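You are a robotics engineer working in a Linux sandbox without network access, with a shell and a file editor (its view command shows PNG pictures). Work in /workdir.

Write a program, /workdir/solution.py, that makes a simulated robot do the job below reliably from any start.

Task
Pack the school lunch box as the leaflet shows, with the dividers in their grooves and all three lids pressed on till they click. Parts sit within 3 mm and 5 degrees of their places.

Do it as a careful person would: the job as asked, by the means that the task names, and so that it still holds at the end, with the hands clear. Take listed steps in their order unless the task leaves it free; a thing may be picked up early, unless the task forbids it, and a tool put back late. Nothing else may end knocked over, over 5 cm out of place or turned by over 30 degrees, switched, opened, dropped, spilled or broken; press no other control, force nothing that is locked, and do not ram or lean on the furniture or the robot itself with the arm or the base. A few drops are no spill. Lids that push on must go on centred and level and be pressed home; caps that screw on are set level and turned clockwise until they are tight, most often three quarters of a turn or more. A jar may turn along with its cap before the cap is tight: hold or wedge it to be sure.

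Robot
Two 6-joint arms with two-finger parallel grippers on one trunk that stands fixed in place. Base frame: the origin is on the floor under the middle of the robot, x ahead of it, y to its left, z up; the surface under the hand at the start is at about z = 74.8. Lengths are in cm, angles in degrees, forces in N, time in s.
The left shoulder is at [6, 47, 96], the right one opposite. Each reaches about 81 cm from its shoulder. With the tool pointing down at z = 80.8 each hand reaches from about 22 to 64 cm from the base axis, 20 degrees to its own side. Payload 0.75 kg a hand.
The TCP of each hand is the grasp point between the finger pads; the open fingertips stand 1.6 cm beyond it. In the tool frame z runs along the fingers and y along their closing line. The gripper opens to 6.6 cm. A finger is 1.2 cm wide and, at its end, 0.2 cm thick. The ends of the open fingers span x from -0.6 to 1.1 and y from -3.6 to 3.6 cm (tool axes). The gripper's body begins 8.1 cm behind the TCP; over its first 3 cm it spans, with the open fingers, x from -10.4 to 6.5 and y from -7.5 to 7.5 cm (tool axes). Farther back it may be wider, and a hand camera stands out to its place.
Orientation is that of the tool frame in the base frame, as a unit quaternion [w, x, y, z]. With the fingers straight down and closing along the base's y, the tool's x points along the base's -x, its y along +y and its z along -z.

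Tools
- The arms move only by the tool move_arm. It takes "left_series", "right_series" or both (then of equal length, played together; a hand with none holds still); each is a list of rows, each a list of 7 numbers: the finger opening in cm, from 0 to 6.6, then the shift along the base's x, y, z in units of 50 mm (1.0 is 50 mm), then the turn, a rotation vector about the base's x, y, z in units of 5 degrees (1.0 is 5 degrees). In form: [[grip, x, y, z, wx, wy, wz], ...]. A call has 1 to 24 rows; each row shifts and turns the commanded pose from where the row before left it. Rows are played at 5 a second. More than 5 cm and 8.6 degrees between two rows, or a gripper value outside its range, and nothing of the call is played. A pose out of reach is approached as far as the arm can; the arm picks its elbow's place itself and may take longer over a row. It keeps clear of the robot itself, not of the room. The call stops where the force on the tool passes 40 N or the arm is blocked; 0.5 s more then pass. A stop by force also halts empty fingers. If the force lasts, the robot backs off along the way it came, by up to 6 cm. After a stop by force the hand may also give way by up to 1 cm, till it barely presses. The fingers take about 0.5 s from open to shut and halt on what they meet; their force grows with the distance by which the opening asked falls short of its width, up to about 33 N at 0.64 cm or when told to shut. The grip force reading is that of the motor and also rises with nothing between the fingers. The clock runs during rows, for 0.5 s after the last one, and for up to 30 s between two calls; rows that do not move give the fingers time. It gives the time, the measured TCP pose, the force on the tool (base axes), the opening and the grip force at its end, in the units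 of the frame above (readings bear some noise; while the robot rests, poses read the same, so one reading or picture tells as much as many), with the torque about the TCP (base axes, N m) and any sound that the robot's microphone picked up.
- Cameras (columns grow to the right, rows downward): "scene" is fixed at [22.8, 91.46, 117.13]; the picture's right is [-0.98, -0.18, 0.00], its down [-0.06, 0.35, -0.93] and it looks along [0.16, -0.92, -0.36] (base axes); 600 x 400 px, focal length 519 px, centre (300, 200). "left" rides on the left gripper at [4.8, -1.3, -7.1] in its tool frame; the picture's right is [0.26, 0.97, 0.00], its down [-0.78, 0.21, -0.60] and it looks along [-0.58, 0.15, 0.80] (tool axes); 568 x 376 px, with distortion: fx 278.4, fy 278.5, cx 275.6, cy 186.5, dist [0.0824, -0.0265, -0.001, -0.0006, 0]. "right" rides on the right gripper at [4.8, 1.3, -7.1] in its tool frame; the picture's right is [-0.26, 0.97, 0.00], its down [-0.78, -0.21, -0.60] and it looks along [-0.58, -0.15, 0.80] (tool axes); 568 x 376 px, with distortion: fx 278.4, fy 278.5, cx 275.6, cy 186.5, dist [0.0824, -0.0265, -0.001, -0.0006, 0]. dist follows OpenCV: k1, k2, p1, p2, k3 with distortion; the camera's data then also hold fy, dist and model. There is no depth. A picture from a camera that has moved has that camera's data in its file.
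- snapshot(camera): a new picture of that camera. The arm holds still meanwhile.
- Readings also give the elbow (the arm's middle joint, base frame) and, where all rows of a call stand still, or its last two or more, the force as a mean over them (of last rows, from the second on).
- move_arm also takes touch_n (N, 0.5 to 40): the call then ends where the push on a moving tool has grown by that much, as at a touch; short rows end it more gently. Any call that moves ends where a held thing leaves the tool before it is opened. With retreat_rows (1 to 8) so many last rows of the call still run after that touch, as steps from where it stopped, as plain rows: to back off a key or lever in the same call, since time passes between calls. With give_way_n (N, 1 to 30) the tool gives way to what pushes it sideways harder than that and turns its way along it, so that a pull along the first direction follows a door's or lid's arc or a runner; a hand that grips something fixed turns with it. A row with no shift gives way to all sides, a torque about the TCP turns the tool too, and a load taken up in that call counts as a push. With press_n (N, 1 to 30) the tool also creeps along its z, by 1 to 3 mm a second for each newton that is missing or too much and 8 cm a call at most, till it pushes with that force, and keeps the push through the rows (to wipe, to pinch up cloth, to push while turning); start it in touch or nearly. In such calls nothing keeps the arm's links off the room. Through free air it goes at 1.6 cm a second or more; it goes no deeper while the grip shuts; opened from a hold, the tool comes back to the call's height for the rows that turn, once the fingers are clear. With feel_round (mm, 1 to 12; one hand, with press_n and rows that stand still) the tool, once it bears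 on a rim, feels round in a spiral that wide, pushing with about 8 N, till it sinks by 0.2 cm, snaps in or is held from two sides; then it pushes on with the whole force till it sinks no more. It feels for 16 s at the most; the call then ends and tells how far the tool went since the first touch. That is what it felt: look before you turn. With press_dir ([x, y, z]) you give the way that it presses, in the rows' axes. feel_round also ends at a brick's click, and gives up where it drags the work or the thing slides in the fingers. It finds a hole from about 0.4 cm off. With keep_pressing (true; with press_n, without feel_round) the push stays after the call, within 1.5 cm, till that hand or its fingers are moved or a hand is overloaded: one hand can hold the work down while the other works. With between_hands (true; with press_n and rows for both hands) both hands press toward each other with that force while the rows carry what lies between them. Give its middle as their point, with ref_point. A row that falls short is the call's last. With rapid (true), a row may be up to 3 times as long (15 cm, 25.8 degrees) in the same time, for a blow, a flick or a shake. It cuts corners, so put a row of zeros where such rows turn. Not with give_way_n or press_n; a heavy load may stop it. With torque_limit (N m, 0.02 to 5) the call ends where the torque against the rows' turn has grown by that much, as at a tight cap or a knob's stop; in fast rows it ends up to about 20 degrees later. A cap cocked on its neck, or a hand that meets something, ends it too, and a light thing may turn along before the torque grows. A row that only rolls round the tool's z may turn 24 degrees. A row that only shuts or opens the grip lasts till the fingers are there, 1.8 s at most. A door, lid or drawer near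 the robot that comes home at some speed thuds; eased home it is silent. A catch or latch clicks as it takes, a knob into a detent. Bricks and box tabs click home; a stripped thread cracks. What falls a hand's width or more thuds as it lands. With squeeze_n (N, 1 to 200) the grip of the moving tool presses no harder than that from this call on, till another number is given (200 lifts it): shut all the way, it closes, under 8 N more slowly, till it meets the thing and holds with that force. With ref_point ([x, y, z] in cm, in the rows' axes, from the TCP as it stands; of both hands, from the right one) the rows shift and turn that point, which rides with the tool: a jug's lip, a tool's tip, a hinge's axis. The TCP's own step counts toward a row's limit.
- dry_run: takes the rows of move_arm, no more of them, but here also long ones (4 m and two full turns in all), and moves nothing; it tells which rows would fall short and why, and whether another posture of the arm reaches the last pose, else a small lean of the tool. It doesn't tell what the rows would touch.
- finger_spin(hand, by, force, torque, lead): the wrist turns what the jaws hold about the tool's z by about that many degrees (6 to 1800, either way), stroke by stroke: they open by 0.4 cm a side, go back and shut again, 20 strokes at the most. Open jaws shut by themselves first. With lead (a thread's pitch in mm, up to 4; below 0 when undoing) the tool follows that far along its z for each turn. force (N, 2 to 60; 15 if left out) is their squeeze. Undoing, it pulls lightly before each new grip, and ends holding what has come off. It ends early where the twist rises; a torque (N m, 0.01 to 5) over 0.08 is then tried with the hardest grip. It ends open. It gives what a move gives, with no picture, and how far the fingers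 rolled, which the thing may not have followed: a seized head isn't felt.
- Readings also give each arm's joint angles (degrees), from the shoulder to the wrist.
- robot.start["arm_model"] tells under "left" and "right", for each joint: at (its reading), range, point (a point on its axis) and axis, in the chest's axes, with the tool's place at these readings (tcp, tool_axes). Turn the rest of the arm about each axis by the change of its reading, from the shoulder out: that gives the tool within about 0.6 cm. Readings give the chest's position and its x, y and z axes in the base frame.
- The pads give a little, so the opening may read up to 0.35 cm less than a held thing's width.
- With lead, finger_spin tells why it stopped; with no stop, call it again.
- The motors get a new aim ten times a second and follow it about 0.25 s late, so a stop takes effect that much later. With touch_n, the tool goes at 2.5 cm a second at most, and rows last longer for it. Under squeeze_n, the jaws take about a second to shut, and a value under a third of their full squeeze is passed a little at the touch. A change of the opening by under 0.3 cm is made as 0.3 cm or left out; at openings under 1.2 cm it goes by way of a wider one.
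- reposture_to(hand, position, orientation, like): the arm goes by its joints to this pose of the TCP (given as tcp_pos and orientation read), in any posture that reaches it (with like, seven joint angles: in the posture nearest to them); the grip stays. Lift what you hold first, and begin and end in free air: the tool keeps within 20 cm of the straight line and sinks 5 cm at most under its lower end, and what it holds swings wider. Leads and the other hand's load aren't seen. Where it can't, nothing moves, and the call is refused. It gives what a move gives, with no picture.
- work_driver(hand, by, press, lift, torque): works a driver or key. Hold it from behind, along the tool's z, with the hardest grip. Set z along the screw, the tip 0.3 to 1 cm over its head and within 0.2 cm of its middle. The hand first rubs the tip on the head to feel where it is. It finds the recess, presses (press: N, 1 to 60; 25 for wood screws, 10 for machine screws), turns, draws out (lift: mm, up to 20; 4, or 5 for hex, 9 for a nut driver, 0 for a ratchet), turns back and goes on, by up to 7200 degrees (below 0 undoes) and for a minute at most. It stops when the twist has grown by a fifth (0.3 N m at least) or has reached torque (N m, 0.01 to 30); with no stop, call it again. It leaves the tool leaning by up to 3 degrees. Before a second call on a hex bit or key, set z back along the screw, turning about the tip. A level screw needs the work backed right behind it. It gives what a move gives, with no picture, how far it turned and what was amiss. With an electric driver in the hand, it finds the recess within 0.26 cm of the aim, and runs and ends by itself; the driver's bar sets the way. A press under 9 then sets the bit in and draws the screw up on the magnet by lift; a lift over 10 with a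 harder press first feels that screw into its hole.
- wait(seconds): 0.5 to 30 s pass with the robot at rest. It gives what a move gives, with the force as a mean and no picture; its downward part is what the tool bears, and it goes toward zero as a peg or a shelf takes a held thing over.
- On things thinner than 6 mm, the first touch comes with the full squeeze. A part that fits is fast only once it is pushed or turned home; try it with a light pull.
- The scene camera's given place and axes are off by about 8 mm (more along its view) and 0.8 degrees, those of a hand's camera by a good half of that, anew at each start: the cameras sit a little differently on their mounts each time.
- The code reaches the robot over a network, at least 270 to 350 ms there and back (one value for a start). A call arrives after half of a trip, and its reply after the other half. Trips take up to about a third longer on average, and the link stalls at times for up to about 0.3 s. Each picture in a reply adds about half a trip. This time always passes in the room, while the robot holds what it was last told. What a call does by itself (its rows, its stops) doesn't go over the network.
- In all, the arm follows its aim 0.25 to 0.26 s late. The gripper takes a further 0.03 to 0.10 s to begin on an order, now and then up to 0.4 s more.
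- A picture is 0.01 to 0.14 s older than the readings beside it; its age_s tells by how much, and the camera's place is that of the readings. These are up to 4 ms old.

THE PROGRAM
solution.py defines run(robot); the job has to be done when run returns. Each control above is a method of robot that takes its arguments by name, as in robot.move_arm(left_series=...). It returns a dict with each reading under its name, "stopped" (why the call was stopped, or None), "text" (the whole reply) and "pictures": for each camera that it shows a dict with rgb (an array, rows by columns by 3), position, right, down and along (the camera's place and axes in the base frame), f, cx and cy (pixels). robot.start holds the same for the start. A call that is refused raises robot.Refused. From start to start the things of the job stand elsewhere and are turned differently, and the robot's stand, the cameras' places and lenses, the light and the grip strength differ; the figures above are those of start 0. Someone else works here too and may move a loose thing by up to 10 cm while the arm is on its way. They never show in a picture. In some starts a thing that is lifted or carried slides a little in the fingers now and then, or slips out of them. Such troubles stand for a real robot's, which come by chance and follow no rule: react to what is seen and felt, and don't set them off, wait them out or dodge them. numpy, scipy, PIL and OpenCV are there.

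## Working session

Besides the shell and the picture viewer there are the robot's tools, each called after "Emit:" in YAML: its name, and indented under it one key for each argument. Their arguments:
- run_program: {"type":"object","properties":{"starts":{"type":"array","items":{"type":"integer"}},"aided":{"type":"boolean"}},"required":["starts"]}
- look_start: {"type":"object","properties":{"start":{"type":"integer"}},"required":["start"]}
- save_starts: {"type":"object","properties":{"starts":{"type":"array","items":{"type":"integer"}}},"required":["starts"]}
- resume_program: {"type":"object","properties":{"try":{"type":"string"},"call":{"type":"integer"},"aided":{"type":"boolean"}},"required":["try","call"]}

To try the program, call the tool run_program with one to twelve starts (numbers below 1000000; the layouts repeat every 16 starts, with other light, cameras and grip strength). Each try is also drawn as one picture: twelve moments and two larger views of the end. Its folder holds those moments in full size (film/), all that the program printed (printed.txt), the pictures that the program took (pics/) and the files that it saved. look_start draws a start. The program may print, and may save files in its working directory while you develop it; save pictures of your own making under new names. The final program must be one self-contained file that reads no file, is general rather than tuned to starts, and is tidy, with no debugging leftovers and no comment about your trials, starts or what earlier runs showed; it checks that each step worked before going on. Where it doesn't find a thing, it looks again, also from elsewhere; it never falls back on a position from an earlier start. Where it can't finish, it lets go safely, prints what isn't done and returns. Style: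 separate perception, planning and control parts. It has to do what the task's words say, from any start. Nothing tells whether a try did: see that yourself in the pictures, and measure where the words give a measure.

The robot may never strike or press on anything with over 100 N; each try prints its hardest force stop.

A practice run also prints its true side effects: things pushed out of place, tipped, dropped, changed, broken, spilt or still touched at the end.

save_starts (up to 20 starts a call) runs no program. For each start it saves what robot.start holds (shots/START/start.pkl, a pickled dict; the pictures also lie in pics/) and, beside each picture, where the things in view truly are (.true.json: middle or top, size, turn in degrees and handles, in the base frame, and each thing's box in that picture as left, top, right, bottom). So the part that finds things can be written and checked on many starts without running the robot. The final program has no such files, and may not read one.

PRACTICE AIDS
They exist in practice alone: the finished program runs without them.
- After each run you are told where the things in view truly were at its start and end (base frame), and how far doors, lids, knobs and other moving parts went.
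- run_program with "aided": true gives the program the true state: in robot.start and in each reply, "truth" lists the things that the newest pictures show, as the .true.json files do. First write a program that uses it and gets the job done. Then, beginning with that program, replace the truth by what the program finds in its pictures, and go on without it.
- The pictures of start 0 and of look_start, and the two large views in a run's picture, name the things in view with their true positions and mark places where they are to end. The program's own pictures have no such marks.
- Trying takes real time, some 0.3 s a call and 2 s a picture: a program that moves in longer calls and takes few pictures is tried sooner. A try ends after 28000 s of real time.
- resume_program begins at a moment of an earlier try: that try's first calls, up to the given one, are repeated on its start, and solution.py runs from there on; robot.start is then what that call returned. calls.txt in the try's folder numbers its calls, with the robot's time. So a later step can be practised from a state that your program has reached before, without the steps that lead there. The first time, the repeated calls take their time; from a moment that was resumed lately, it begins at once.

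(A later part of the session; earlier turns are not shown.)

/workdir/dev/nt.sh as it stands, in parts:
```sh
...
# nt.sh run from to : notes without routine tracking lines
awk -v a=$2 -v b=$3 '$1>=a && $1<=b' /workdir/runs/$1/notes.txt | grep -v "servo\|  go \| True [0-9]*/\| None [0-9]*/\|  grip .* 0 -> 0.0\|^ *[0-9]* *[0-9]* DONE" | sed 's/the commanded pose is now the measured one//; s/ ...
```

Emit:
run_program:
  starts: [32,33,34,35,36,37,38,39,40,41,42,43]
  aided: true

```text
start 32: the program ran to its end; ended at 2128 s after 941 calls; force stops 0; side effects: none; picture: runs/016_start32/film.png
truly, at the start (base frame, cm): teal lunch box middle [46.2, 3.8, 77.1], turned -90.0 degrees; long divider middle [34.7, 38.8, 78.0], turned 0.0 degrees; short divider middle [34.4, 24.6, 78.0], turned 0.0 degrees; long divider middle [39.0, 38.8, 78.0], turned 0.0 degrees; short divider middle [38.7, 24.6, 78.0], turned 0.0 degrees; freezer block middle [57.5, -20.4, 76.8], turned 0.0 degrees; sandwich quarter middle [33.2, -6.5, 76.2], turned 9.0 degrees; sandwich quarter middle [35.2, -36.7, 77.4], turned -90.0 degrees; purple snack pot middle [49.0, -16.4, 78.5], turned -90.0 degrees; yellow snack pot middle [49.0, -26.2, 78.5], turned -90.0 degrees; satsuma middle [41.6, -21.9, 78.0], turned -90.0 degrees; chocolate muffin middle [41.6, -30.5, 78.3], turned -90.0 degrees; purple pot lid middle [31.0, -27.2, 76.4], turned 133.0 degrees; yellow pot lid middle [49.0, -36.0, 76.6], turned -90.0 degrees; lunch box lid middle [51.4, 33.8, 78.5], turned -90.0 degrees; grey snack board middle [46.2, -26.2, 75.4], turned -90.0 degrees
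truly, at the end (base frame, cm): teal lunch box middle [36.9, -0.7, 77.1], turned -89.0 degrees; long divider middle [36.9, -4.6, 77.2], turned -89.0 degrees; short divider middle [36.8, 6.4, 77.2], turned 1.0 degrees; long divider middle [36.9, 3.1, 77.2], turned 91.0 degrees; short divider middle [37.0, -7.9, 77.2], turned 1.0 degrees; freezer block middle [37.0, -0.7, 76.0], turned -89.0 degrees; sandwich quarter middle [40.4, -0.6, 78.2], turned -88.0 degrees; sandwich quarter middle [33.5, -0.9, 78.2], turned -89.0 degrees; purple snack pot middle [40.6, 6.5, 77.7], turned -74.0 degrees; satsuma middle [33.2, -8.0, 77.2], turned -74.0 degrees; chocolate muffin middle [40.9, -7.8, 77.5], turned -74.0 degrees; purple pot lid middle [40.6, 6.5, 80.2], turned 18.0 degrees; yellow pot lid middle [32.9, 6.4, 80.2], turned -28.0 degrees; lunch box lid middle [36.9, -0.7, 81.1], turned -89.0 degrees; white draining board middle [46.3, 33.8, 76.0], turned -90.0 degrees; grey snack board middle [46.2, -26.2, 75.4], turned -90.0 degrees
The lunch box is packed and closed.

start 33: the program ran to its end; ended at 1460 s after 627 calls; force stops 0; side effects: none; picture: runs/016_start33/film.png
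truly, at the start (base frame, cm): teal lunch box middle [46.2, 13.8, 77.1], turned -90.0 degrees; long divider middle [34.7, 48.8, 78.0], turned 0.0 degrees; short divider middle [34.4, 34.6, 78.0], turned 0.0 degrees; long divider middle [39.0, 48.8, 78.0], turned 0.0 degrees; short divider middle [38.7, 34.6, 78.0], turned 0.0 degrees; freezer block middle [56.5, -10.6, 76.8], turned 0.0 degrees; sandwich quarter middle [31.6, -3.4, 77.4], turned -43.0 degrees; sandwich quarter middle [30.5, -31.3, 77.1], turned 174.0 degrees; purple snack pot middle [48.0, -6.6, 78.5], turned -90.0 degrees; yellow snack pot middle [48.0, -16.4, 78.5], turned -90.0 degrees; satsuma middle [40.6, -12.1, 78.0], turned -90.0 degrees; chocolate muffin middle [32.3, -16.7, 78.3], turned -159.0 degrees; purple pot lid middle [56.6, -26.2, 76.6], turned -90.0 degrees; yellow pot lid middle [48.1, -26.2, 76.6], turned -90.0 degrees; lunch box lid middle [51.4, 43.8, 78.5], turned -90.0 degrees; grey snack board middle [45.2, -16.4, 75.4], turned -90.0 degrees
truly, at the end (base frame, cm): teal lunch box middle [47.2, 13.0, 77.1], turned -89.0 degrees; long divider middle [47.2, 16.8, 77.2], turned 91.0 degrees; short divider middle [47.2, 20.1, 77.2], turned 1.0 degrees; long divider middle [47.3, 9.1, 77.2], turned -89.0 degrees; short divider middle [47.3, 5.9, 77.2], turned 0.0 degrees; freezer block middle [46.7, 13.1, 76.0], turned 91.0 degrees; sandwich quarter middle [31.6, 25.4, 76.2], turned -1.0 degrees; sandwich quarter middle [30.5, -31.3, 77.1], turned 174.0 degrees; purple snack pot middle [47.4, -9.6, 78.5], turned -90.0 degrees; yellow snack pot middle [48.0, -16.4, 78.5], turned -90.0 degrees; satsuma middle [40.6, -12.1, 78.0], turned -90.0 degrees; chocolate muffin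 middle [32.3, -16.7, 78.3], turned -159.0 degrees; purple pot lid middle [56.6, -26.2, 76.6], turned -90.0 degrees; yellow pot lid middle [48.1, -26.2, 76.6], turned -90.0 degrees; lunch box lid middle [51.5, 43.8, 78.5], turned -90.0 degrees; white draining board middle [46.3, 43.8, 76.0], turned -90.0 degrees
Giving up: the sandwich can't be put in its place.
Not done: sandwich, sandwich, purple pot, yellow pot, purple pot lid, yellow pot lid, muffin, satsuma, box lid.

start 34: the program ran to its end; ended at 2068 s after 945 calls; force stops 0; side effects: none; picture: runs/016_start34/film.png
truly, at the start (base frame, cm): teal lunch box middle [51.2, 3.8, 77.1], turned -90.0 degrees; long divider middle [39.2, 40.6, 78.0], turned -2.0 degrees; short divider middle [38.6, 26.4, 78.0], turned -2.0 degrees; long divider middle [43.5, 40.4, 78.0], turned -2.0 degrees; short divider middle [42.9, 26.3, 78.0], turned -2.0 degrees; freezer block middle [62.5, -20.4, 76.8], turned 0.0 degrees; sandwich quarter middle [38.6, -23.9, 77.4], turned -31.0 degrees; sandwich quarter middle [37.8, -36.7, 77.4], turned -94.0 degrees; purple snack pot middle [54.0, -16.4, 78.5], turned -90.0 degrees; yellow snack pot middle [54.0, -26.2, 78.5], turned -90.0 degrees; satsuma middle [36.7, 4.9, 76.8], turned 58.0 degrees; chocolate muffin middle [38.6, -15.1, 78.3], turned 20.0 degrees; purple pot lid middle [62.5, -36.0, 76.6], turned -90.0 degrees; yellow pot lid middle [54.0, -36.0, 76.6], turned -90.0 degrees; lunch box lid middle [55.8, 35.1, 78.5], turned -92.0 degrees; grey snack board middle [51.2, -26.2, 75.4], turned -90.0 degrees
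truly, at the end (base frame, cm): teal lunch box middle [41.8, 0.3, 77.1], turned -90.0 degrees; long divider middle [41.7, -3.5, 77.2], turned -90.0 degrees; short divider middle [41.8, 7.4, 77.2], turned 0.0 degrees; long divider middle [41.8, 4.2, 77.2], turned 90.0 degrees; short divider middle [41.7, -6.8, 77.2], turned 0.0 degrees; freezer block middle [41.7, 0.3, 76.0], turned -91.0 degrees; sandwich quarter middle [45.2, 0.4, 78.2], turned -91.0 degrees; sandwich quarter middle [38.2, 0.3, 78.2], turned -91.0 degrees; purple snack pot middle [45.6, 7.4, 77.7], turned -15.0 degrees; satsuma middle [37.8, -6.8, 77.2], turned 59.0 degrees; chocolate muffin middle [45.6, -6.7, 77.5], turned 23.0 degrees; purple pot lid middle [45.6, 7.4, 80.2], turned 0.0 degrees; yellow pot lid middle [38.1, 7.3, 80.2], turned -31.0 degrees; lunch box lid middle [41.8, 0.3, 81.1], turned -90.0 degrees; white draining board middle [50.6, 35.3, 76.0], turned -91.0 degrees; grey snack board middle [51.2, -26.2, 75.4], turned -90.0 degrees
The lunch box is packed and closed.

start 35: the program ran to its end; ended at 968 s after 407 calls; force stops 0; side effects: none; picture: runs/016_start35/film.png
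truly, at the start (base frame, cm): teal lunch box middle [46.2, 3.8, 77.1], turned -90.0 degrees; long divider middle [34.1, 39.1, 78.0], turned -2.0 degrees; short divider middle [33.5, 24.9, 78.0], turned -2.0 degrees; long divider middle [38.4, 39.0, 78.0], turned -2.0 degrees; short divider middle [37.8, 24.8, 78.0], turned -2.0 degrees; freezer block middle [57.5, -20.4, 76.8], turned 0.0 degrees; sandwich quarter middle [35.2, -15.7, 77.4], turned -90.0 degrees; sandwich quarter middle [31.4, -41.3, 76.9], turned -99.0 degrees; purple snack pot middle [31.1, 2.3, 77.3], turned -95.0 degrees; yellow snack pot middle [49.0, -26.2, 78.5], turned -90.0 degrees; satsuma middle [41.6, -21.9, 78.0], turned -90.0 degrees; chocolate muffin middle [33.5, -23.6, 78.3], turned -140.0 degrees; purple pot lid middle [57.5, -36.0, 76.6], turned -90.0 degrees; yellow pot lid middle [49.0, -36.0, 76.6], turned -90.0 degrees; lunch box lid middle [50.7, 33.7, 78.5], turned -92.0 degrees; grey snack board middle [46.2, -26.2, 75.4], turned -90.0 degrees
truly, at the end (base frame, cm): teal lunch box middle [36.7, -0.7, 77.1], turned -90.0 degrees; long divider middle [36.7, -4.5, 77.2], turned -90.0 degrees; short divider middle [36.7, 6.4, 77.2], turned 0.0 degrees; long divider middle [36.7, 3.1, 77.2], turned 90.0 degrees; short divider middle [36.7, -7.9, 77.2], turned 0.0 degrees; freezer block middle [36.6, -0.7, 76.0], turned -90.0 degrees; sandwich quarter middle [35.2, -15.7, 77.4], turned -90.0 degrees; sandwich quarter middle [31.4, -41.3, 76.9], turned -99.0 degrees; purple snack pot middle [49.1, -16.7, 78.5], turned -121.0 degrees; yellow snack pot middle [49.0, -26.2, 78.5], turned -90.0 degrees; satsuma middle [41.6, -21.9, 78.0], turned -90.0 degrees; chocolate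 muffin middle [33.5, -23.6, 78.3], turned -140.0 degrees; purple pot lid middle [57.5, -36.0, 76.6], turned -90.0 degrees; yellow pot lid middle [49.0, -36.0, 76.6], turned -90.0 degrees; lunch box lid middle [50.7, 33.7, 78.5], turned -92.0 degrees; grey snack board middle [46.2, -26.2, 75.4], turned -90.0 degrees
Giving up: the sandwich can't be put in its place.
While standing back, the right arm has no free way.
Not done: sandwich, sandwich, purple pot, yellow pot, purple pot lid, yellow pot lid, muffin, satsuma, box lid.

start 36: the program ran to its end; ended at 1946 s after 895 calls; force stops 0; side effects: none; picture: runs/016_start36/film.png
truly, at the start (base frame, cm): teal lunch box middle [46.2, 3.8, 77.1], turned -90.0 degrees; long divider middle [34.1, 40.5, 78.0], turned 1.0 degrees; short divider middle [34.2, 26.3, 78.0], turned 1.0 degrees; long divider middle [38.4, 40.6, 78.0], turned 1.0 degrees; short divider middle [38.5, 26.4, 78.0], turned 1.0 degrees; freezer block middle [57.5, -20.4, 76.8], turned 0.0 degrees; sandwich quarter middle [35.2, -15.7, 77.4], turned -90.0 degrees; sandwich quarter middle [35.2, -36.7, 77.4], turned -90.0 degrees; purple snack pot middle [49.0, -16.4, 78.5], turned -90.0 degrees; yellow snack pot middle [49.0, -26.2, 78.5], turned -90.0 degrees; satsuma middle [32.8, -26.1, 78.0], turned 17.0 degrees; chocolate muffin middle [32.7, -7.7, 77.1], turned 171.0 degrees; purple pot lid middle [57.5, -36.0, 76.6], turned -90.0 degrees; yellow pot lid middle [49.0, -36.0, 76.6], turned -90.0 degrees; lunch box lid middle [51.0, 35.9, 78.5], turned -89.0 degrees; grey snack board middle [46.2, -26.2, 75.4], turned -90.0 degrees
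truly, at the end (base frame, cm): teal lunch box middle [37.2, -0.1, 77.1], turned -89.0 degrees; long divider middle [37.1, 3.7, 77.2], turned 91.0 degrees; short divider middle [37.0, 7.1, 77.2], turned 1.0 degrees; long divider middle [37.2, -4.0, 77.2], turned -89.0 degrees; short divider middle [37.3, -7.2, 77.2], turned 1.0 degrees; freezer block middle [37.1, -0.2, 76.0], turned -89.0 degrees; sandwich quarter middle [33.7, -0.2, 78.2], turned -89.0 degrees; sandwich quarter middle [40.8, -0.1, 78.2], turned -89.0 degrees; purple snack pot middle [40.9, 7.0, 77.7], turned -74.0 degrees; satsuma middle [33.4, -7.3, 77.2], turned 18.0 degrees; chocolate muffin middle [41.2, -7.2, 77.5], turned 167.0 degrees; purple pot lid middle [40.9, 7.0, 80.2], turned -15.0 degrees; yellow pot lid middle [33.3, 7.0, 80.3], turned -22.0 degrees; lunch box lid middle [37.2, -0.1, 81.2], turned -89.0 degrees; white draining board middle [45.7, 35.8, 76.0], turned -89.0 degrees; grey snack board middle [46.2, -26.2, 75.4], turned -90.0 degrees
The lunch box is packed and closed.

start 37: the program ran to its end; ended at 2068 s after 985 calls; force stops 0; side effects: none; picture: runs/016_start37/film.png
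truly, at the start (base frame, cm): teal lunch box middle [46.2, 3.8, 77.1], turned -90.0 degrees; long divider middle [34.7, 38.8, 78.0], turned 0.0 degrees; short divider middle [34.4, 24.6, 78.0], turned 0.0 degrees; long divider middle [39.0, 38.8, 78.0], turned 0.0 degrees; short divider middle [38.7, 24.6, 78.0], turned 0.0 degrees; freezer block middle [56.2, -20.8, 76.8], turned 3.0 degrees; sandwich quarter middle [31.0, -14.8, 77.4], turned -8.0 degrees; sandwich quarter middle [34.7, -38.1, 77.4], turned -87.0 degrees; purple snack pot middle [47.6, -17.2, 78.5], turned -87.0 degrees; yellow snack pot middle [48.0, -27.0, 78.5], turned -87.0 degrees; satsuma middle [28.7, -30.5, 77.0], turned 156.0 degrees; chocolate muffin middle [40.8, -31.6, 78.3], turned -87.0 degrees; purple pot lid middle [56.9, -36.4, 76.6], turned -87.0 degrees; yellow pot lid middle [48.4, -36.8, 76.6], turned -87.0 degrees; lunch box lid middle [51.4, 33.8, 78.5], turned -90.0 degrees; grey snack board middle [45.2, -27.1, 75.4], turned -87.0 degrees
truly, at the end (base frame, cm): teal lunch box middle [38.0, 2.4, 77.1], turned -88.0 degrees; long divider middle [37.8, 6.3, 77.2], turned 92.0 degrees; short divider middle [37.7, 9.6, 77.2], turned 2.0 degrees; long divider middle [38.1, -1.4, 77.2], turned -88.0 degrees; short divider middle [38.2, -4.7, 77.2], turned 3.0 degrees; freezer block middle [37.9, 2.3, 76.0], turned -88.0 degrees; sandwich quarter middle [41.6, 2.4, 78.2], turned -87.0 degrees; sandwich quarter middle [34.4, 2.1, 78.2], turned -87.0 degrees; purple snack pot middle [41.6, 9.7, 77.7], turned -40.0 degrees; satsuma middle [34.4, -4.8, 77.2], turned 129.0 degrees; chocolate muffin middle [42.2, -4.6, 77.5], turned -68.0 degrees; purple pot lid middle [41.6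, 9.7, 80.2], turned -9.0 degrees; yellow pot lid middle [33.9, 9.2, 80.3], turned -9.0 degrees; lunch box lid middle [38.0, 2.4, 81.1], turned -88.0 degrees; white draining board middle [46.3, 33.8, 76.0], turned -90.0 degrees; grey snack board middle [45.2, -27.1, 75.4], turned -87.0 degrees
The lunch box is packed and closed.

start 38: the program ran to its end; ended at 2139 s after 946 calls; force stops 0; side effects: none; picture: runs/016_start38/film.png
truly, at the start (base frame, cm): teal lunch box middle [46.2, 3.8, 77.1], turned -90.0 degrees; long divider middle [33.8, 41.2, 78.0], turned 3.0 degrees; short divider middle [34.2, 27.0, 78.0], turned 3.0 degrees; long divider middle [38.1, 41.4, 78.0], turned 3.0 degrees; short divider middle [38.5, 27.2, 78.0], turned 3.0 degrees; freezer block middle [57.5, -20.4, 76.8], turned 0.0 degrees; sandwich quarter middle [33.4, -12.9, 77.4], turned 52.0 degrees; sandwich quarter middle [32.7, -39.5, 77.4], turned 34.0 degrees; purple snack pot middle [49.0, -16.4, 78.5], turned -90.0 degrees; yellow snack pot middle [49.0, -26.2, 78.5], turned -90.0 degrees; satsuma middle [33.7, -23.9, 78.0], turned -122.0 degrees; chocolate muffin middle [41.6, -30.5, 78.3], turned -90.0 degrees; purple pot lid middle [57.5, -36.0, 76.6], turned -90.0 degrees; yellow pot lid middle [49.0, -36.0, 76.6], turned -90.0 degrees; lunch box lid middle [50.8, 37.0, 78.5], turned -87.0 degrees; grey snack board middle [46.2, -26.2, 75.4], turned -90.0 degrees
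truly, at the end (base frame, cm): teal lunch box middle [37.8, 4.1, 77.1], turned -90.0 degrees; long divider middle [37.7, 8.0, 77.2], turned 90.0 degrees; short divider middle [37.7, 11.2, 77.2], turned 0.0 degrees; long divider middle [37.7, 0.2, 77.2], turned -90.0 degrees; short divider middle [37.7, -3.0, 77.2], turned 1.0 degrees; freezer block middle [37.6, 4.3, 76.0], turned -90.0 degrees; sandwich quarter middle [34.3, 4.1, 78.2], turned 90.0 degrees; sandwich quarter middle [41.2, 4.3, 78.2], turned 90.0 degrees; purple snack pot middle [41.5, 11.3, 77.7], turned -45.0 degrees; satsuma middle [34.1, -3.0, 77.2], turned -123.0 degrees; chocolate muffin middle [41.5, -2.9, 77.5], turned -76.0 degrees; purple pot lid middle [41.5, 11.3, 80.2], turned 15.0 degrees; yellow pot lid middle [33.8, 11.2, 80.2], turned -15.0 degrees; lunch box lid middle [37.8, 4.1, 81.1], turned -90.0 degrees; white draining board middle [45.6, 36.8, 76.0], turned -87.0 degrees; grey snack board middle [46.2, -26.2, 75.4], turned -90.0 degrees
The lunch box is packed and closed.

start 39: the program ran to its end; ended at 2094 s after 931 calls; force stops 0; side effects: none; picture: runs/016_start39/film.png
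truly, at the start (base frame, cm): teal lunch box middle [46.2, 3.8, 77.1], turned -90.0 degrees; long divider middle [34.7, 38.8, 78.0], turned 0.0 degrees; short divider middle [34.4, 24.6, 78.0], turned 0.0 degrees; long divider middle [39.0, 38.8, 78.0], turned 0.0 degrees; short divider middle [38.7, 24.6, 78.0], turned 0.0 degrees; freezer block middle [56.8, -21.2, 76.8], turned -1.0 degrees; sandwich quarter middle [32.4, -6.5, 76.2], turned -47.0 degrees; sandwich quarter middle [29.5, -37.5, 77.0], turned 179.0 degrees; purple snack pot middle [48.4, -17.1, 78.5], turned -91.0 degrees; yellow snack pot middle [48.3, -26.9, 78.5], turned -91.0 degrees; satsuma middle [31.6, -26.7, 78.0], turned -85.0 degrees; chocolate muffin middle [40.8, -31.1, 78.3], turned -91.0 degrees; purple pot lid middle [56.6, -36.8, 76.6], turned -91.0 degrees; yellow pot lid middle [48.1, -36.7, 76.6], turned -91.0 degrees; lunch box lid middle [51.4, 33.8, 78.5], turned -90.0 degrees; grey snack board middle [45.5, -26.8, 75.4], turned -91.0 degrees
truly, at the end (base frame, cm): teal lunch box middle [36.6, -1.0, 77.1], turned -90.0 degrees; long divider middle [36.5, -4.8, 77.2], turned -90.0 degrees; short divider middle [36.5, 6.2, 77.2], turned 1.0 degrees; long divider middle [36.6, 2.9, 77.2], turned 90.0 degrees; short divider middle [36.6, -8.1, 77.2], turned 1.0 degrees; freezer block middle [36.5, -1.0, 76.0], turned -90.0 degrees; sandwich quarter middle [40.0, -0.8, 78.2], turned -90.0 degrees; sandwich quarter middle [33.0, -0.9, 78.2], turned -90.0 degrees; purple snack pot middle [40.4, 6.2, 77.7], turned -75.0 degrees; yellow snack pot middle [32.7, 6.1, 77.7], turned -61.0 degrees; satsuma middle [32.7, -8.1, 77.2], turned -85.0 degrees; chocolate muffin middle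 [40.4, -8.0, 77.5], turned -75.0 degrees; purple pot lid middle [40.4, 6.2, 80.2], turned -44.0 degrees; yellow pot lid middle [32.7, 6.1, 80.2], turned -31.0 degrees; lunch box lid middle [36.6, -1.0, 81.1], turned -90.0 degrees; white draining board middle [46.2, 33.8, 76.0], turned -90.0 degrees
The lunch box is packed and closed.

start 40: the program ran to its end; ended at 1400 s after 638 calls; force stops 0; side effects: none; picture: runs/016_start40/film.png
truly, at the start (base frame, cm): teal lunch box middle [46.2, 3.8, 77.1], turned -90.0 degrees; long divider middle [34.7, 38.8, 78.0], turned 0.0 degrees; short divider middle [34.4, 24.6, 78.0], turned 0.0 degrees; long divider middle [39.0, 38.8, 78.0], turned 0.0 degrees; short divider middle [38.7, 24.6, 78.0], turned 0.0 degrees; freezer block middle [57.5, -20.4, 76.8], turned 0.0 degrees; sandwich quarter middle [35.2, -15.7, 77.4], turned -90.0 degrees; sandwich quarter middle [30.2, -40.2, 77.0], turned 4.0 degrees; purple snack pot middle [30.4, -1.8, 77.3], turned 75.0 degrees; yellow snack pot middle [49.0, -26.2, 78.5], turned -90.0 degrees; satsuma middle [41.6, -21.9, 78.0], turned -90.0 degrees; chocolate muffin middle [41.6, -30.5, 78.3], turned -90.0 degrees; purple pot lid middle [57.5, -36.0, 76.6], turned -90.0 degrees; yellow pot lid middle [32.5, -25.0, 76.6], turned 17.0 degrees; lunch box lid middle [51.4, 33.8, 78.5], turned -90.0 degrees; grey snack board middle [46.2, -26.2, 75.4], turned -90.0 degrees
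truly, at the end (base frame, cm): teal lunch box middle [40.1, -1.9, 77.1], turned -90.0 degrees; long divider middle [40.1, 1.4, 77.2], turned 95.0 degrees; short divider middle [40.2, 5.2, 77.2], turned 2.0 degrees; long divider middle [40.2, -5.7, 77.2], turned -90.0 degrees; short divider middle [40.2, -9.1, 77.2], turned 0.0 degrees; freezer block middle [57.5, -20.5, 76.8], turned 0.0 degrees; sandwich quarter middle [35.2, -15.8, 77.4], turned -90.0 degrees; sandwich quarter middle [30.2, -40.2, 77.0], turned 4.0 degrees; purple snack pot middle [36.5, -34.9, 78.5], turned 29.0 degrees; yellow snack pot middle [48.4, -36.0, 78.5], turned -107.0 degrees; satsuma middle [41.6, -22.0, 78.0], turned -90.0 degrees; chocolate muffin middle [41.6, -30.6, 78.3], turned -90.0 degrees; purple pot lid middle [31.6, 16.0, 75.4], turned 60.0 degrees; yellow pot lid middle [32.5, -25.1, 76.6], turned 17.0 degrees; lunch box lid middle [51.8, 33.7, 78.5], turned -90.0 degrees; white draining board middle [46.8, 33.7, 76.0], turned -90.0 degrees
Giving up: the freezer block can't be put in its place.
Not done: freezer block, sandwich, sandwich, purple pot, yellow pot, purple pot lid, yellow pot lid, muffin, satsuma, box lid.

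start 41: the program ran to its end; ended at 1128 s after 480 calls; force stops 1, the hardest at 40 N; side effects: lunch berry on the floor; picture: runs/016_start41/film.png
truly, at the start (base frame, cm): teal lunch box middle [46.2, -6.2, 77.1], turned -90.0 degrees; long divider middle [34.3, 30.8, 78.0], turned -1.0 degrees; short divider middle [33.8, 16.7, 78.0], turned -1.0 degrees; long divider middle [38.6, 30.8, 78.0], turned -1.0 degrees; short divider middle [38.1, 16.6, 78.0], turned -1.0 degrees; freezer block middle [57.5, -30.4, 76.8], turned 0.0 degrees; sandwich quarter middle [31.7, -18.5, 76.2], turned -126.0 degrees; sandwich quarter middle [33.1, -48.3, 77.4], turned -120.0 degrees; purple snack pot middle [29.4, -38.6, 77.9], turned 74.0 degrees; yellow snack pot middle [49.0, -36.2, 78.5], turned -90.0 degrees; satsuma middle [33.3, -30.9, 78.0], turned -174.0 degrees; chocolate muffin middle [41.6, -40.5, 78.3], turned -90.0 degrees; purple pot lid middle [57.5, -46.0, 76.6], turned -90.0 degrees; yellow pot lid middle [49.0, -46.0, 76.6], turned -90.0 degrees; lunch box lid middle [50.9, 25.6, 78.5], turned -91.0 degrees; grey snack board middle [46.2, -36.2, 75.4], turned -90.0 degrees
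truly, at the end (base frame, cm): teal lunch box middle [37.0, 0.5, 77.1], turned -91.0 degrees; long divider middle [37.1, 4.3, 77.2], turned 89.0 degrees; short divider middle [37.2, 7.7, 77.2], turned 0.0 degrees; long divider middle [37.0, -3.3, 77.2], turned -91.0 degrees; short divider middle [36.9, -6.7, 77.2], turned -1.0 degrees; freezer block middle [37.0, 0.5, 76.0], turned -91.0 degrees; sandwich quarter middle [40.6, 0.5, 78.2], turned -90.0 degrees; sandwich quarter middle [33.6, 0.6, 78.2], turned -91.0 degrees; yellow snack pot middle [49.0, -36.2, 78.5], turned -90.0 degrees; satsuma middle [33.3, -30.9, 78.0], turned -174.0 degrees; chocolate muffin middle [41.6, -40.5, 78.3], turned -90.0 degrees; yellow pot lid middle [49.0, -46.0, 76.6], turned -90.0 degrees; lunch box lid middle [51.2, 25.6, 78.5], turned -91.0 degrees; grey snack board middle [46.2, -36.2, 75.4], turned -90.0 degrees; white draining board middle [46.1, 25.6, 76.0], turned -91.0 degrees; near garden-side chair middle [60.0, -38.8, 50.2], turned 180.0 degrees
Giving up: it found no way there; nothing moved.
CRASH ^^^^^^^^^^^^^^^^^^^^^^^^^^^^^^^^^^^^^^^^^^^^
        orientation=np.r_[np.cos(angle / 2), np.sin(angle / 2) * vector / angle].tolist()))
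        ^^^^^^^^^^^^^^^^^^^^^^^^^^^^^^^^^^^^^^^^^^^^^^^^^^^^^^^^^^^^^^^^^^^^^^^^^^^^^^^^^^
  File "solution.py", line 2464, in call
    r=getattr(s.r,name)(**kw); TR.calls+=name!='snapshot'; TR.t=r.get('t',TR.t); TR.take(r)
           ~~~~~~~~~~~~^^
Refused: it found no way there; nothing moved

start 42: the program ran to its end; ended at 1266 s after 533 calls; force stops 0; side effects: none; picture: runs/016_start42/film.png
truly, at the start (base frame, cm): teal lunch box middle [51.2, -6.2, 77.1], turned -90.0 degrees; long divider middle [39.7, 28.8, 78.0], turned 0.0 degrees; short divider middle [39.4, 14.6, 78.0], turned 0.0 degrees; long divider middle [44.0, 28.8, 78.0], turned 0.0 degrees; short divider middle [43.7, 14.6, 78.0], turned 0.0 degrees; freezer block middle [62.5, -30.4, 76.8], turned 0.0 degrees; sandwich quarter middle [37.8, -17.0, 76.2], turned -172.0 degrees; sandwich quarter middle [37.4, -51.1, 77.0], turned 90.0 degrees; purple snack pot middle [38.0, -25.0, 78.5], turned 78.0 degrees; yellow snack pot middle [54.0, -36.2, 78.5], turned -90.0 degrees; satsuma middle [46.6, -31.9, 78.0], turned -90.0 degrees; chocolate muffin middle [46.6, -40.5, 78.3], turned -90.0 degrees; purple pot lid middle [38.2, -35.6, 76.6], turned 169.0 degrees; yellow pot lid middle [54.0, -46.0, 76.6], turned -90.0 degrees; lunch box lid middle [56.4, 23.8, 78.5], turned -90.0 degrees; white draining board middle [51.2, 23.8, 76.0], turned -90.0 degrees
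truly, at the end (base frame, cm): teal lunch box middle [41.6, -10.0, 77.1], turned -91.0 degrees; long divider middle [41.6, -6.1, 77.2], turned 89.0 degrees; short divider middle [41.6, -2.8, 77.2], turned 0.0 degrees; long divider middle [41.6, -13.8, 77.2], turned -91.0 degrees; short divider middle [43.7, 17.9, 78.0], turned -1.0 degrees; freezer block middle [62.5, -30.4, 76.8], turned 0.0 degrees; sandwich quarter middle [54.3, -26.3, 77.4], turned 89.0 degrees; sandwich quarter middle [37.4, -51.1, 77.0], turned 90.0 degrees; purple snack pot middle [38.0, -25.0, 78.5], turned 78.0 degrees; yellow snack pot middle [54.0, -36.2, 78.5], turned -90.0 degrees; satsuma middle [46.6, -31.9, 78.0], turned -90.0 degrees; chocolate muffin middle [46.6, -40.5, 78.3], turned -90.0 degrees; purple pot lid middle [38.2, -35.6, 76.6], turned 169.0 degrees; yellow pot lid middle [54.0, -46.0, 76.6], turned -90.0 degrees; lunch box lid middle [56.4, 23.8, 78.5], turned -90.0 degrees; grey snack board middle [51.2, -36.2, 75.4], turned -90.0 degrees
Giving up: the short divider can't be put in its place.
Not done: short divider, freezer block, sandwich, sandwich, purple pot, yellow pot, purple pot lid, yellow pot lid, muffin, satsuma, box lid.

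start 43: the program ran to its end; ended at 2347 s after 1108 calls; force stops 0; side effects: none; picture: runs/016_start43/film.png
truly, at the start (base frame, cm): teal lunch box middle [51.2, -1.2, 77.1], turned -90.0 degrees; long divider middle [39.7, 33.8, 78.0], turned 0.0 degrees; short divider middle [39.4, 19.6, 78.0], turned 0.0 degrees; long divider middle [44.0, 33.8, 78.0], turned 0.0 degrees; short divider middle [43.7, 19.6, 78.0], turned 0.0 degrees; freezer block middle [61.8, -25.4, 76.8], turned -3.0 degrees; sandwich quarter middle [38.0, -19.3, 77.4], turned -38.0 degrees; sandwich quarter middle [37.0, -45.0, 77.0], turned 177.0 degrees; purple snack pot middle [53.5, -21.0, 78.5], turned -93.0 degrees; yellow snack pot middle [53.1, -30.8, 78.5], turned -93.0 degrees; satsuma middle [35.5, -9.3, 76.8], turned -63.0 degrees; chocolate muffin middle [35.9, -30.5, 78.3], turned -130.0 degrees; purple pot lid middle [61.1, -40.9, 76.6], turned -93.0 degrees; yellow pot lid middle [52.7, -40.6, 76.6], turned -93.0 degrees; lunch box lid middle [56.4, 28.8, 78.5], turned -90.0 degrees; white draining board middle [51.2, 28.8, 76.0], turned -90.0 degrees
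truly, at the end (base frame, cm): teal lunch box middle [42.8, -2.5, 77.1], turned -91.0 degrees; long divider middle [42.8, -6.4, 77.2], turned -91.0 degrees; short divider middle [42.8, 4.6, 77.2], turned -1.0 degrees; long divider middle [42.8, 1.3, 77.2], turned 89.0 degrees; short divider middle [42.7, -9.6, 77.2], turned -1.0 degrees; freezer block middle [42.6, -2.5, 76.0], turned -91.0 degrees; sandwich quarter middle [46.1, -2.5, 78.2], turned -91.0 degrees; sandwich quarter middle [39.2, -2.4, 78.2], turned -91.0 degrees; purple snack pot middle [46.7, 4.6, 77.7], turned -64.0 degrees; yellow snack pot middle [39.1, 4.6, 77.7], turned -47.0 degrees; satsuma middle [38.8, -9.6, 77.2], turned -64.0 degrees; chocolate muffin middle [46.5, -9.5, 77.5], turned -119.0 degrees; purple pot lid middle [46.7, 4.6, 80.2], turned -33.0 degrees; yellow pot lid middle [39.1, 4.6, 80.2], turned -18.0 degrees; lunch box lid middle [42.8, -2.5, 81.1], turned -91.0 degrees; grey snack board middle [50.3, -30.6, 75.4], turned -93.0 degrees
The lunch box is packed and closed.
```

```bash
cd /workdir && for s in 33 35 40 41 42; do echo "=== $s"; grep -n "PRINT" runs/016_start$s/notes.txt | sed 's/  */ /g' | cut -c1-150 | awk '{k=$0; sub(/^[0-9]*: *[0-9]* [0-9]* /,"",k); if(k!=p) print; else n++; p=k} END{print n" repeats"}' | head -20; done
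```

```text
=== 33
49: 75 286 PRINT Going on after a mishap: the long divider missed its grooves.
165: 233 833 PRINT Going on after a mishap: the sandwich isn't where it should be.
170: 237 852 PRINT Going on after a mishap: the sandwich can't be reached.
233: 433 1454 PRINT Giving up: the sandwich can't be put in its place.
234: 434 1460 PRINT Not done: sandwich, sandwich, purple pot, yellow pot, purple pot lid, yellow pot lid, muffin, satsuma, box lid.
12 repeats
=== 35
157: 224 807 PRINT Going on after a mishap: the sandwich isn't where it should be.
183: 258 964 PRINT Going on after a mishap: the right arm has no free way.
247: 258 964 PRINT Giving up: the sandwich can't be put in its place.
248: 259 968 PRINT While standing back, the right arm has no free way.
249: 259 968 PRINT Not done: sandwich, sandwich, purple pot, yellow pot, purple pot lid, yellow pot lid, muffin, satsuma, box lid.
22 repeats
=== 40
67: 96 348 PRINT Going on after a mishap: the long divider missed its grooves.
295: 291 1015 PRINT Going on after a mishap: the short divider missed its grooves.
367: 376 1364 PRINT Going on after a mishap: the freezer block can't be reached.
368: 376 1364 PRINT Going on after a mishap: the sandwich is in the way and can't be set aside.
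388: 376 1364 PRINT Giving up: the freezer block can't be put in its place.
389: 377 1400 PRINT Not done: freezer block, sandwich, sandwich, purple pot, yellow pot, purple pot lid, yellow pot lid, muffin, satsuma, box lid.
32 repeats
=== 41
186: 216 776 PRINT Going on after a mishap: the sandwich isn't where it should be.
257: 316 1125 PRINT Going on after a mishap: the purple pot isn't where it should be.
264: 317 1126 PRINT Giving up: it found no way there; nothing moved.
 repeats
=== 42
67: 103 374 PRINT Going on after a mishap: the long divider can't be reached.
140: 198 698 PRINT Going on after a mishap: the short divider can't be reached.
194: 370 1262 PRINT Giving up: the short divider can't be put in its place.
195: 371 1266 PRINT Not done: short divider, freezer block, sandwich, sandwich, purple pot, yellow pot, purple pot lid, yellow pot lid, muffin, satsum
11 repeats
```

```bash
cd /workdir && for s in 32 34 36 37 38 39 43; do echo "=== $s"; grep -n "PRINT" runs/016_start$s/notes.txt | sed 's/  */ /g' | cut -c1-150 | head -20; done
```

```text
=== 32
397: 617 2128 PRINT The lunch box is packed and closed.
=== 34
409: 617 2068 PRINT The lunch box is packed and closed.
=== 36
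60: 81 283 PRINT Going on after a mishap: the long divider missed its grooves.
329: 430 1444 PRINT Going on after a mishap: the muffin isn't where it should be.
430: 570 1946 PRINT The lunch box is packed and closed.
=== 37
256: 333 1143 PRINT Going on after a mishap: the purple pot lid can't be lined up with its place.
299: 392 1327 PRINT Going on after a mishap: the yellow pot lid isn't where it should be.
438: 607 2068 PRINT The lunch box is packed and closed.
=== 38
53: 71 280 PRINT Going on after a mishap: the long divider missed its grooves.
65: 78 306 PRINT Going on after a mishap: the long divider missed its grooves.
471: 603 2139 PRINT The lunch box is packed and closed.
=== 39
380: 549 1914 PRINT Going on after a mishap: the box lid rides on the rim.
417: 603 2094 PRINT The lunch box is packed and closed.
=== 43
88: 122 424 PRINT Going on after a mishap: the long divider missed its grooves.
485: 705 2347 PRINT The lunch box is packed and closed.
```

```bash
cd /workdir && sed -n 140,200p runs/016_start33/notes.txt | sed 's/the commanded pose is now the measured one//; s/  */ /g' | cut -c1-200
```

```text
 191 677 go right err [ 0.02 -0.01 -0.35] [7.2, 2.9, -3.8]
 193 683 #125 r freezer block True 139/147 v0.95 true [ 13.1 -11.2 8.8] foot 7.9 y-15 t0 est [ 13.24 -11.16 8.84] y75.1 t0.3
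 198 696 take freezer block <left c15.2 at[-0.19 0. ] y0 l30 t180,0>
 211 756 grip left 0 -> 5.32 33.5
 212 759 #128 l freezer block True 132/132 v0.39 true [ 13. -11.2 2.6] foot 1.8 y-17 t0 est [ 13.1 -11.35 2.55] y-107.0 t0.5
 212 759 set_down left goal[0. 0. 0.33] 4.869999999999999
 213 762 go left err [-0. 0.11 -0.47] [20.2, -13.5, -2.7]
 217 777 #129 l freezer block True 119/133 v0.39 true [-0.1 0.1 8.9] foot 8.1 y91 t0 est [0.01 0.07 8.95] y1.2 t0.3
 217 777 #130 r freezer block True 53/57 v0.66 true [-0.1 0.1 9. ] foot 8.1 y91 t0 est [-0.07 0.11 8.97] y1.2 t0.6
 218 781 #131 l freezer block True 121/136 v0.40 true [ 0. -0.1 6.1] foot 5.3 y90 t0 est [ 0.08 -0.09 6.11] y0.9 t0.1
 218 781 #132 r freezer block True 60/60 v0.69 true [ 0. -0.1 6.1] foot 5.3 y91 t0 est [ 0.06 -0.07 6.12] y0.8 t0.2
 218 781 #132 r long divider None 14/30 v0.52 
 218 781 servo [ 0.06 -0.08 0.14 -0.15 -0.12 0.81]
 219 785 #133 l freezer block True 122/135 v0.39 true [0.1 0. 5.1] foot 4.3 y90 t0 est [ 0.11 -0.02 5.15] y0.5 t0.2
 219 785 #134 r freezer block True 60/60 v0.70 true [0.1 0. 5.2] foot 4.3 y90 t0 est [ 0.1 -0. 5.18] y0.5 t0.2
 220 789 #135 l freezer block True 121/135 v0.39 true [ 0. -0.1 5.1] foot 4.2 y90 t0 est [ 0.02 -0.06 5.12] y0.4 t0.2
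 220 789 #136 r freezer block True 62/62 v0.71 true [ 0. -0.1 5.1] foot 4.2 y90 t0 est [ 0.02 -0.07 5.13] y0.4 t0.3
 220 789 servo [ 0.02 -0.07 0.15 -0.26 -0.03 0.39]
 221 793 LETGO freezer block fall 3.37 true [ 0. -0.1 4.5] foot 3.7 y90 t1 est [-0.02 -0.07 4.57] y0.1 t0.2
 230 822 INSPECT freezer block true [0. 0.1 1.2] foot 0.4 y90 t0 est [0.01 0.12 1.19] y0.5 t0.1
 230 822 DONE freezer block true [0. 0.1 1.2] foot 0.4 y90 t0 est [0.01 0.12 1.19] y0.5 t0.1
 230 822 take sandwich <left c0.7 at[0.45 0. ] y0 l-0 t180,0>
 233 833 REPLY left hand out of reach, approached as far as the arm can: row 15 (row 15: the arm would meet the robot's body; short by 0.4 cm and 1.0 degrees)
 233 833 #140 l sandwich False 36/102 v1.00 
 233 833 !! take Trouble("the sandwich isn't where it should be")
 233 833 PRINT Going on after a mishap: the sandwich isn't where it should be.
 233 833 look_around [sandwich] [20.92 2.47 74.8 ]
 234 837 #141 l freezer block False 56/211 v3.20 
 236 847 #143 adopt sandwich m0.98 [ 31.43 -29.57 76.07] y170 t17 [30.5, -31.3, 77.1]
 237 852 found True []
 237 852 PRINT Going on after a mishap: the sandwich can't be reached.
 237 852 drag P[44.5 10.97 74.8 ]
 248 881 grip left 0 -> 0.64 32.9
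 255 904 INSPECT lunch box true [44.1, 10.6] 0 est [44.58 10.98] 0.1
 255 904 PRINT Going on after a mishap: the sandwich can't be reached.
 255 904 drag P[44.5 13.98 74.8 ]
 263 929 grip left 0 -> 0.64 32.6
 270 951 INSPECT lunch box true [44.1, 13.5] -1 est [44.59 13.8 ] -0.2
 270 951 PRINT Going on after a mishap: the sandwich can't be reached.
 270 951 move_to sandwich P[59.5 26. 74.8] <left c2.8 at[0.03 0. ] y0 l25 t180,0>
 270 951 take sandwich <left c2.8 at[0.03 0. ] y0 l25 t180,0>
 273 964 #153 adopt sandwich m0.95 [32.2 -3.19 75.99] y48 t0 [31.6, -3.4, 77.4]
 276 973 go left err [ 0.04 0.07 -0.46] [-1.1, 1.4, -2.1]
 280 983 grip left 0 -> 4.56 4.4
 281 986 #155 l sandwich True 106/143 v0.87 true [-12. -17.21 4.4 ] foot 3.0 y-43 t0 est [-12.1 -17.2 4.39] y-132.0 t0.4
 281 986 #155 l satsuma None 28/54 v0.49 
 281 986 set_down left goal[59.5 26. 74.8] 2.0
 285 998 #156 l sandwich True 81/141 v0.87 true [14.79 12.36 9.4 ] foot 7.8 y75 t2 est [14.83 12.35 9.3 ] y-14.1 t1.0
 293 1020 drag P[36.5 9.79 74.8 ]
 299 1037 grip left 0 -> 0.64 33.4
 306 1061 INSPECT lunch box true [36.1, 9.6] 0 est [36.56 9.8 ] 0.6
 306 1061 PRINT Going on after a mishap: the sandwich can't be reached.
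 306 1061 drag P[40.5 9.8 74.8]
 310 1076 go left err [ 0.06 -0.33 -0.05] [4.2, -6.3, -0.4]
 315 1087 grip left 0 -> 0.64 32.7
 322 1110 INSPECT lunch box true [40.1, 9.4] 0 est [40.59 9.66] 0.2
 322 1110 PRINT Going on after a mishap: the sandwich can't be reached.
 322 1110 drag P[37.5 12.66 74.8 ]
 333 1141 grip left 0 -> 0.64 33.1
 340 1163 INSPECT lunch box true [37.2, 12.2] -1 est [37.6 12.47] -0.1
 340 1163 PRINT Going on after a mishap: the sandwich can't be reached.
```

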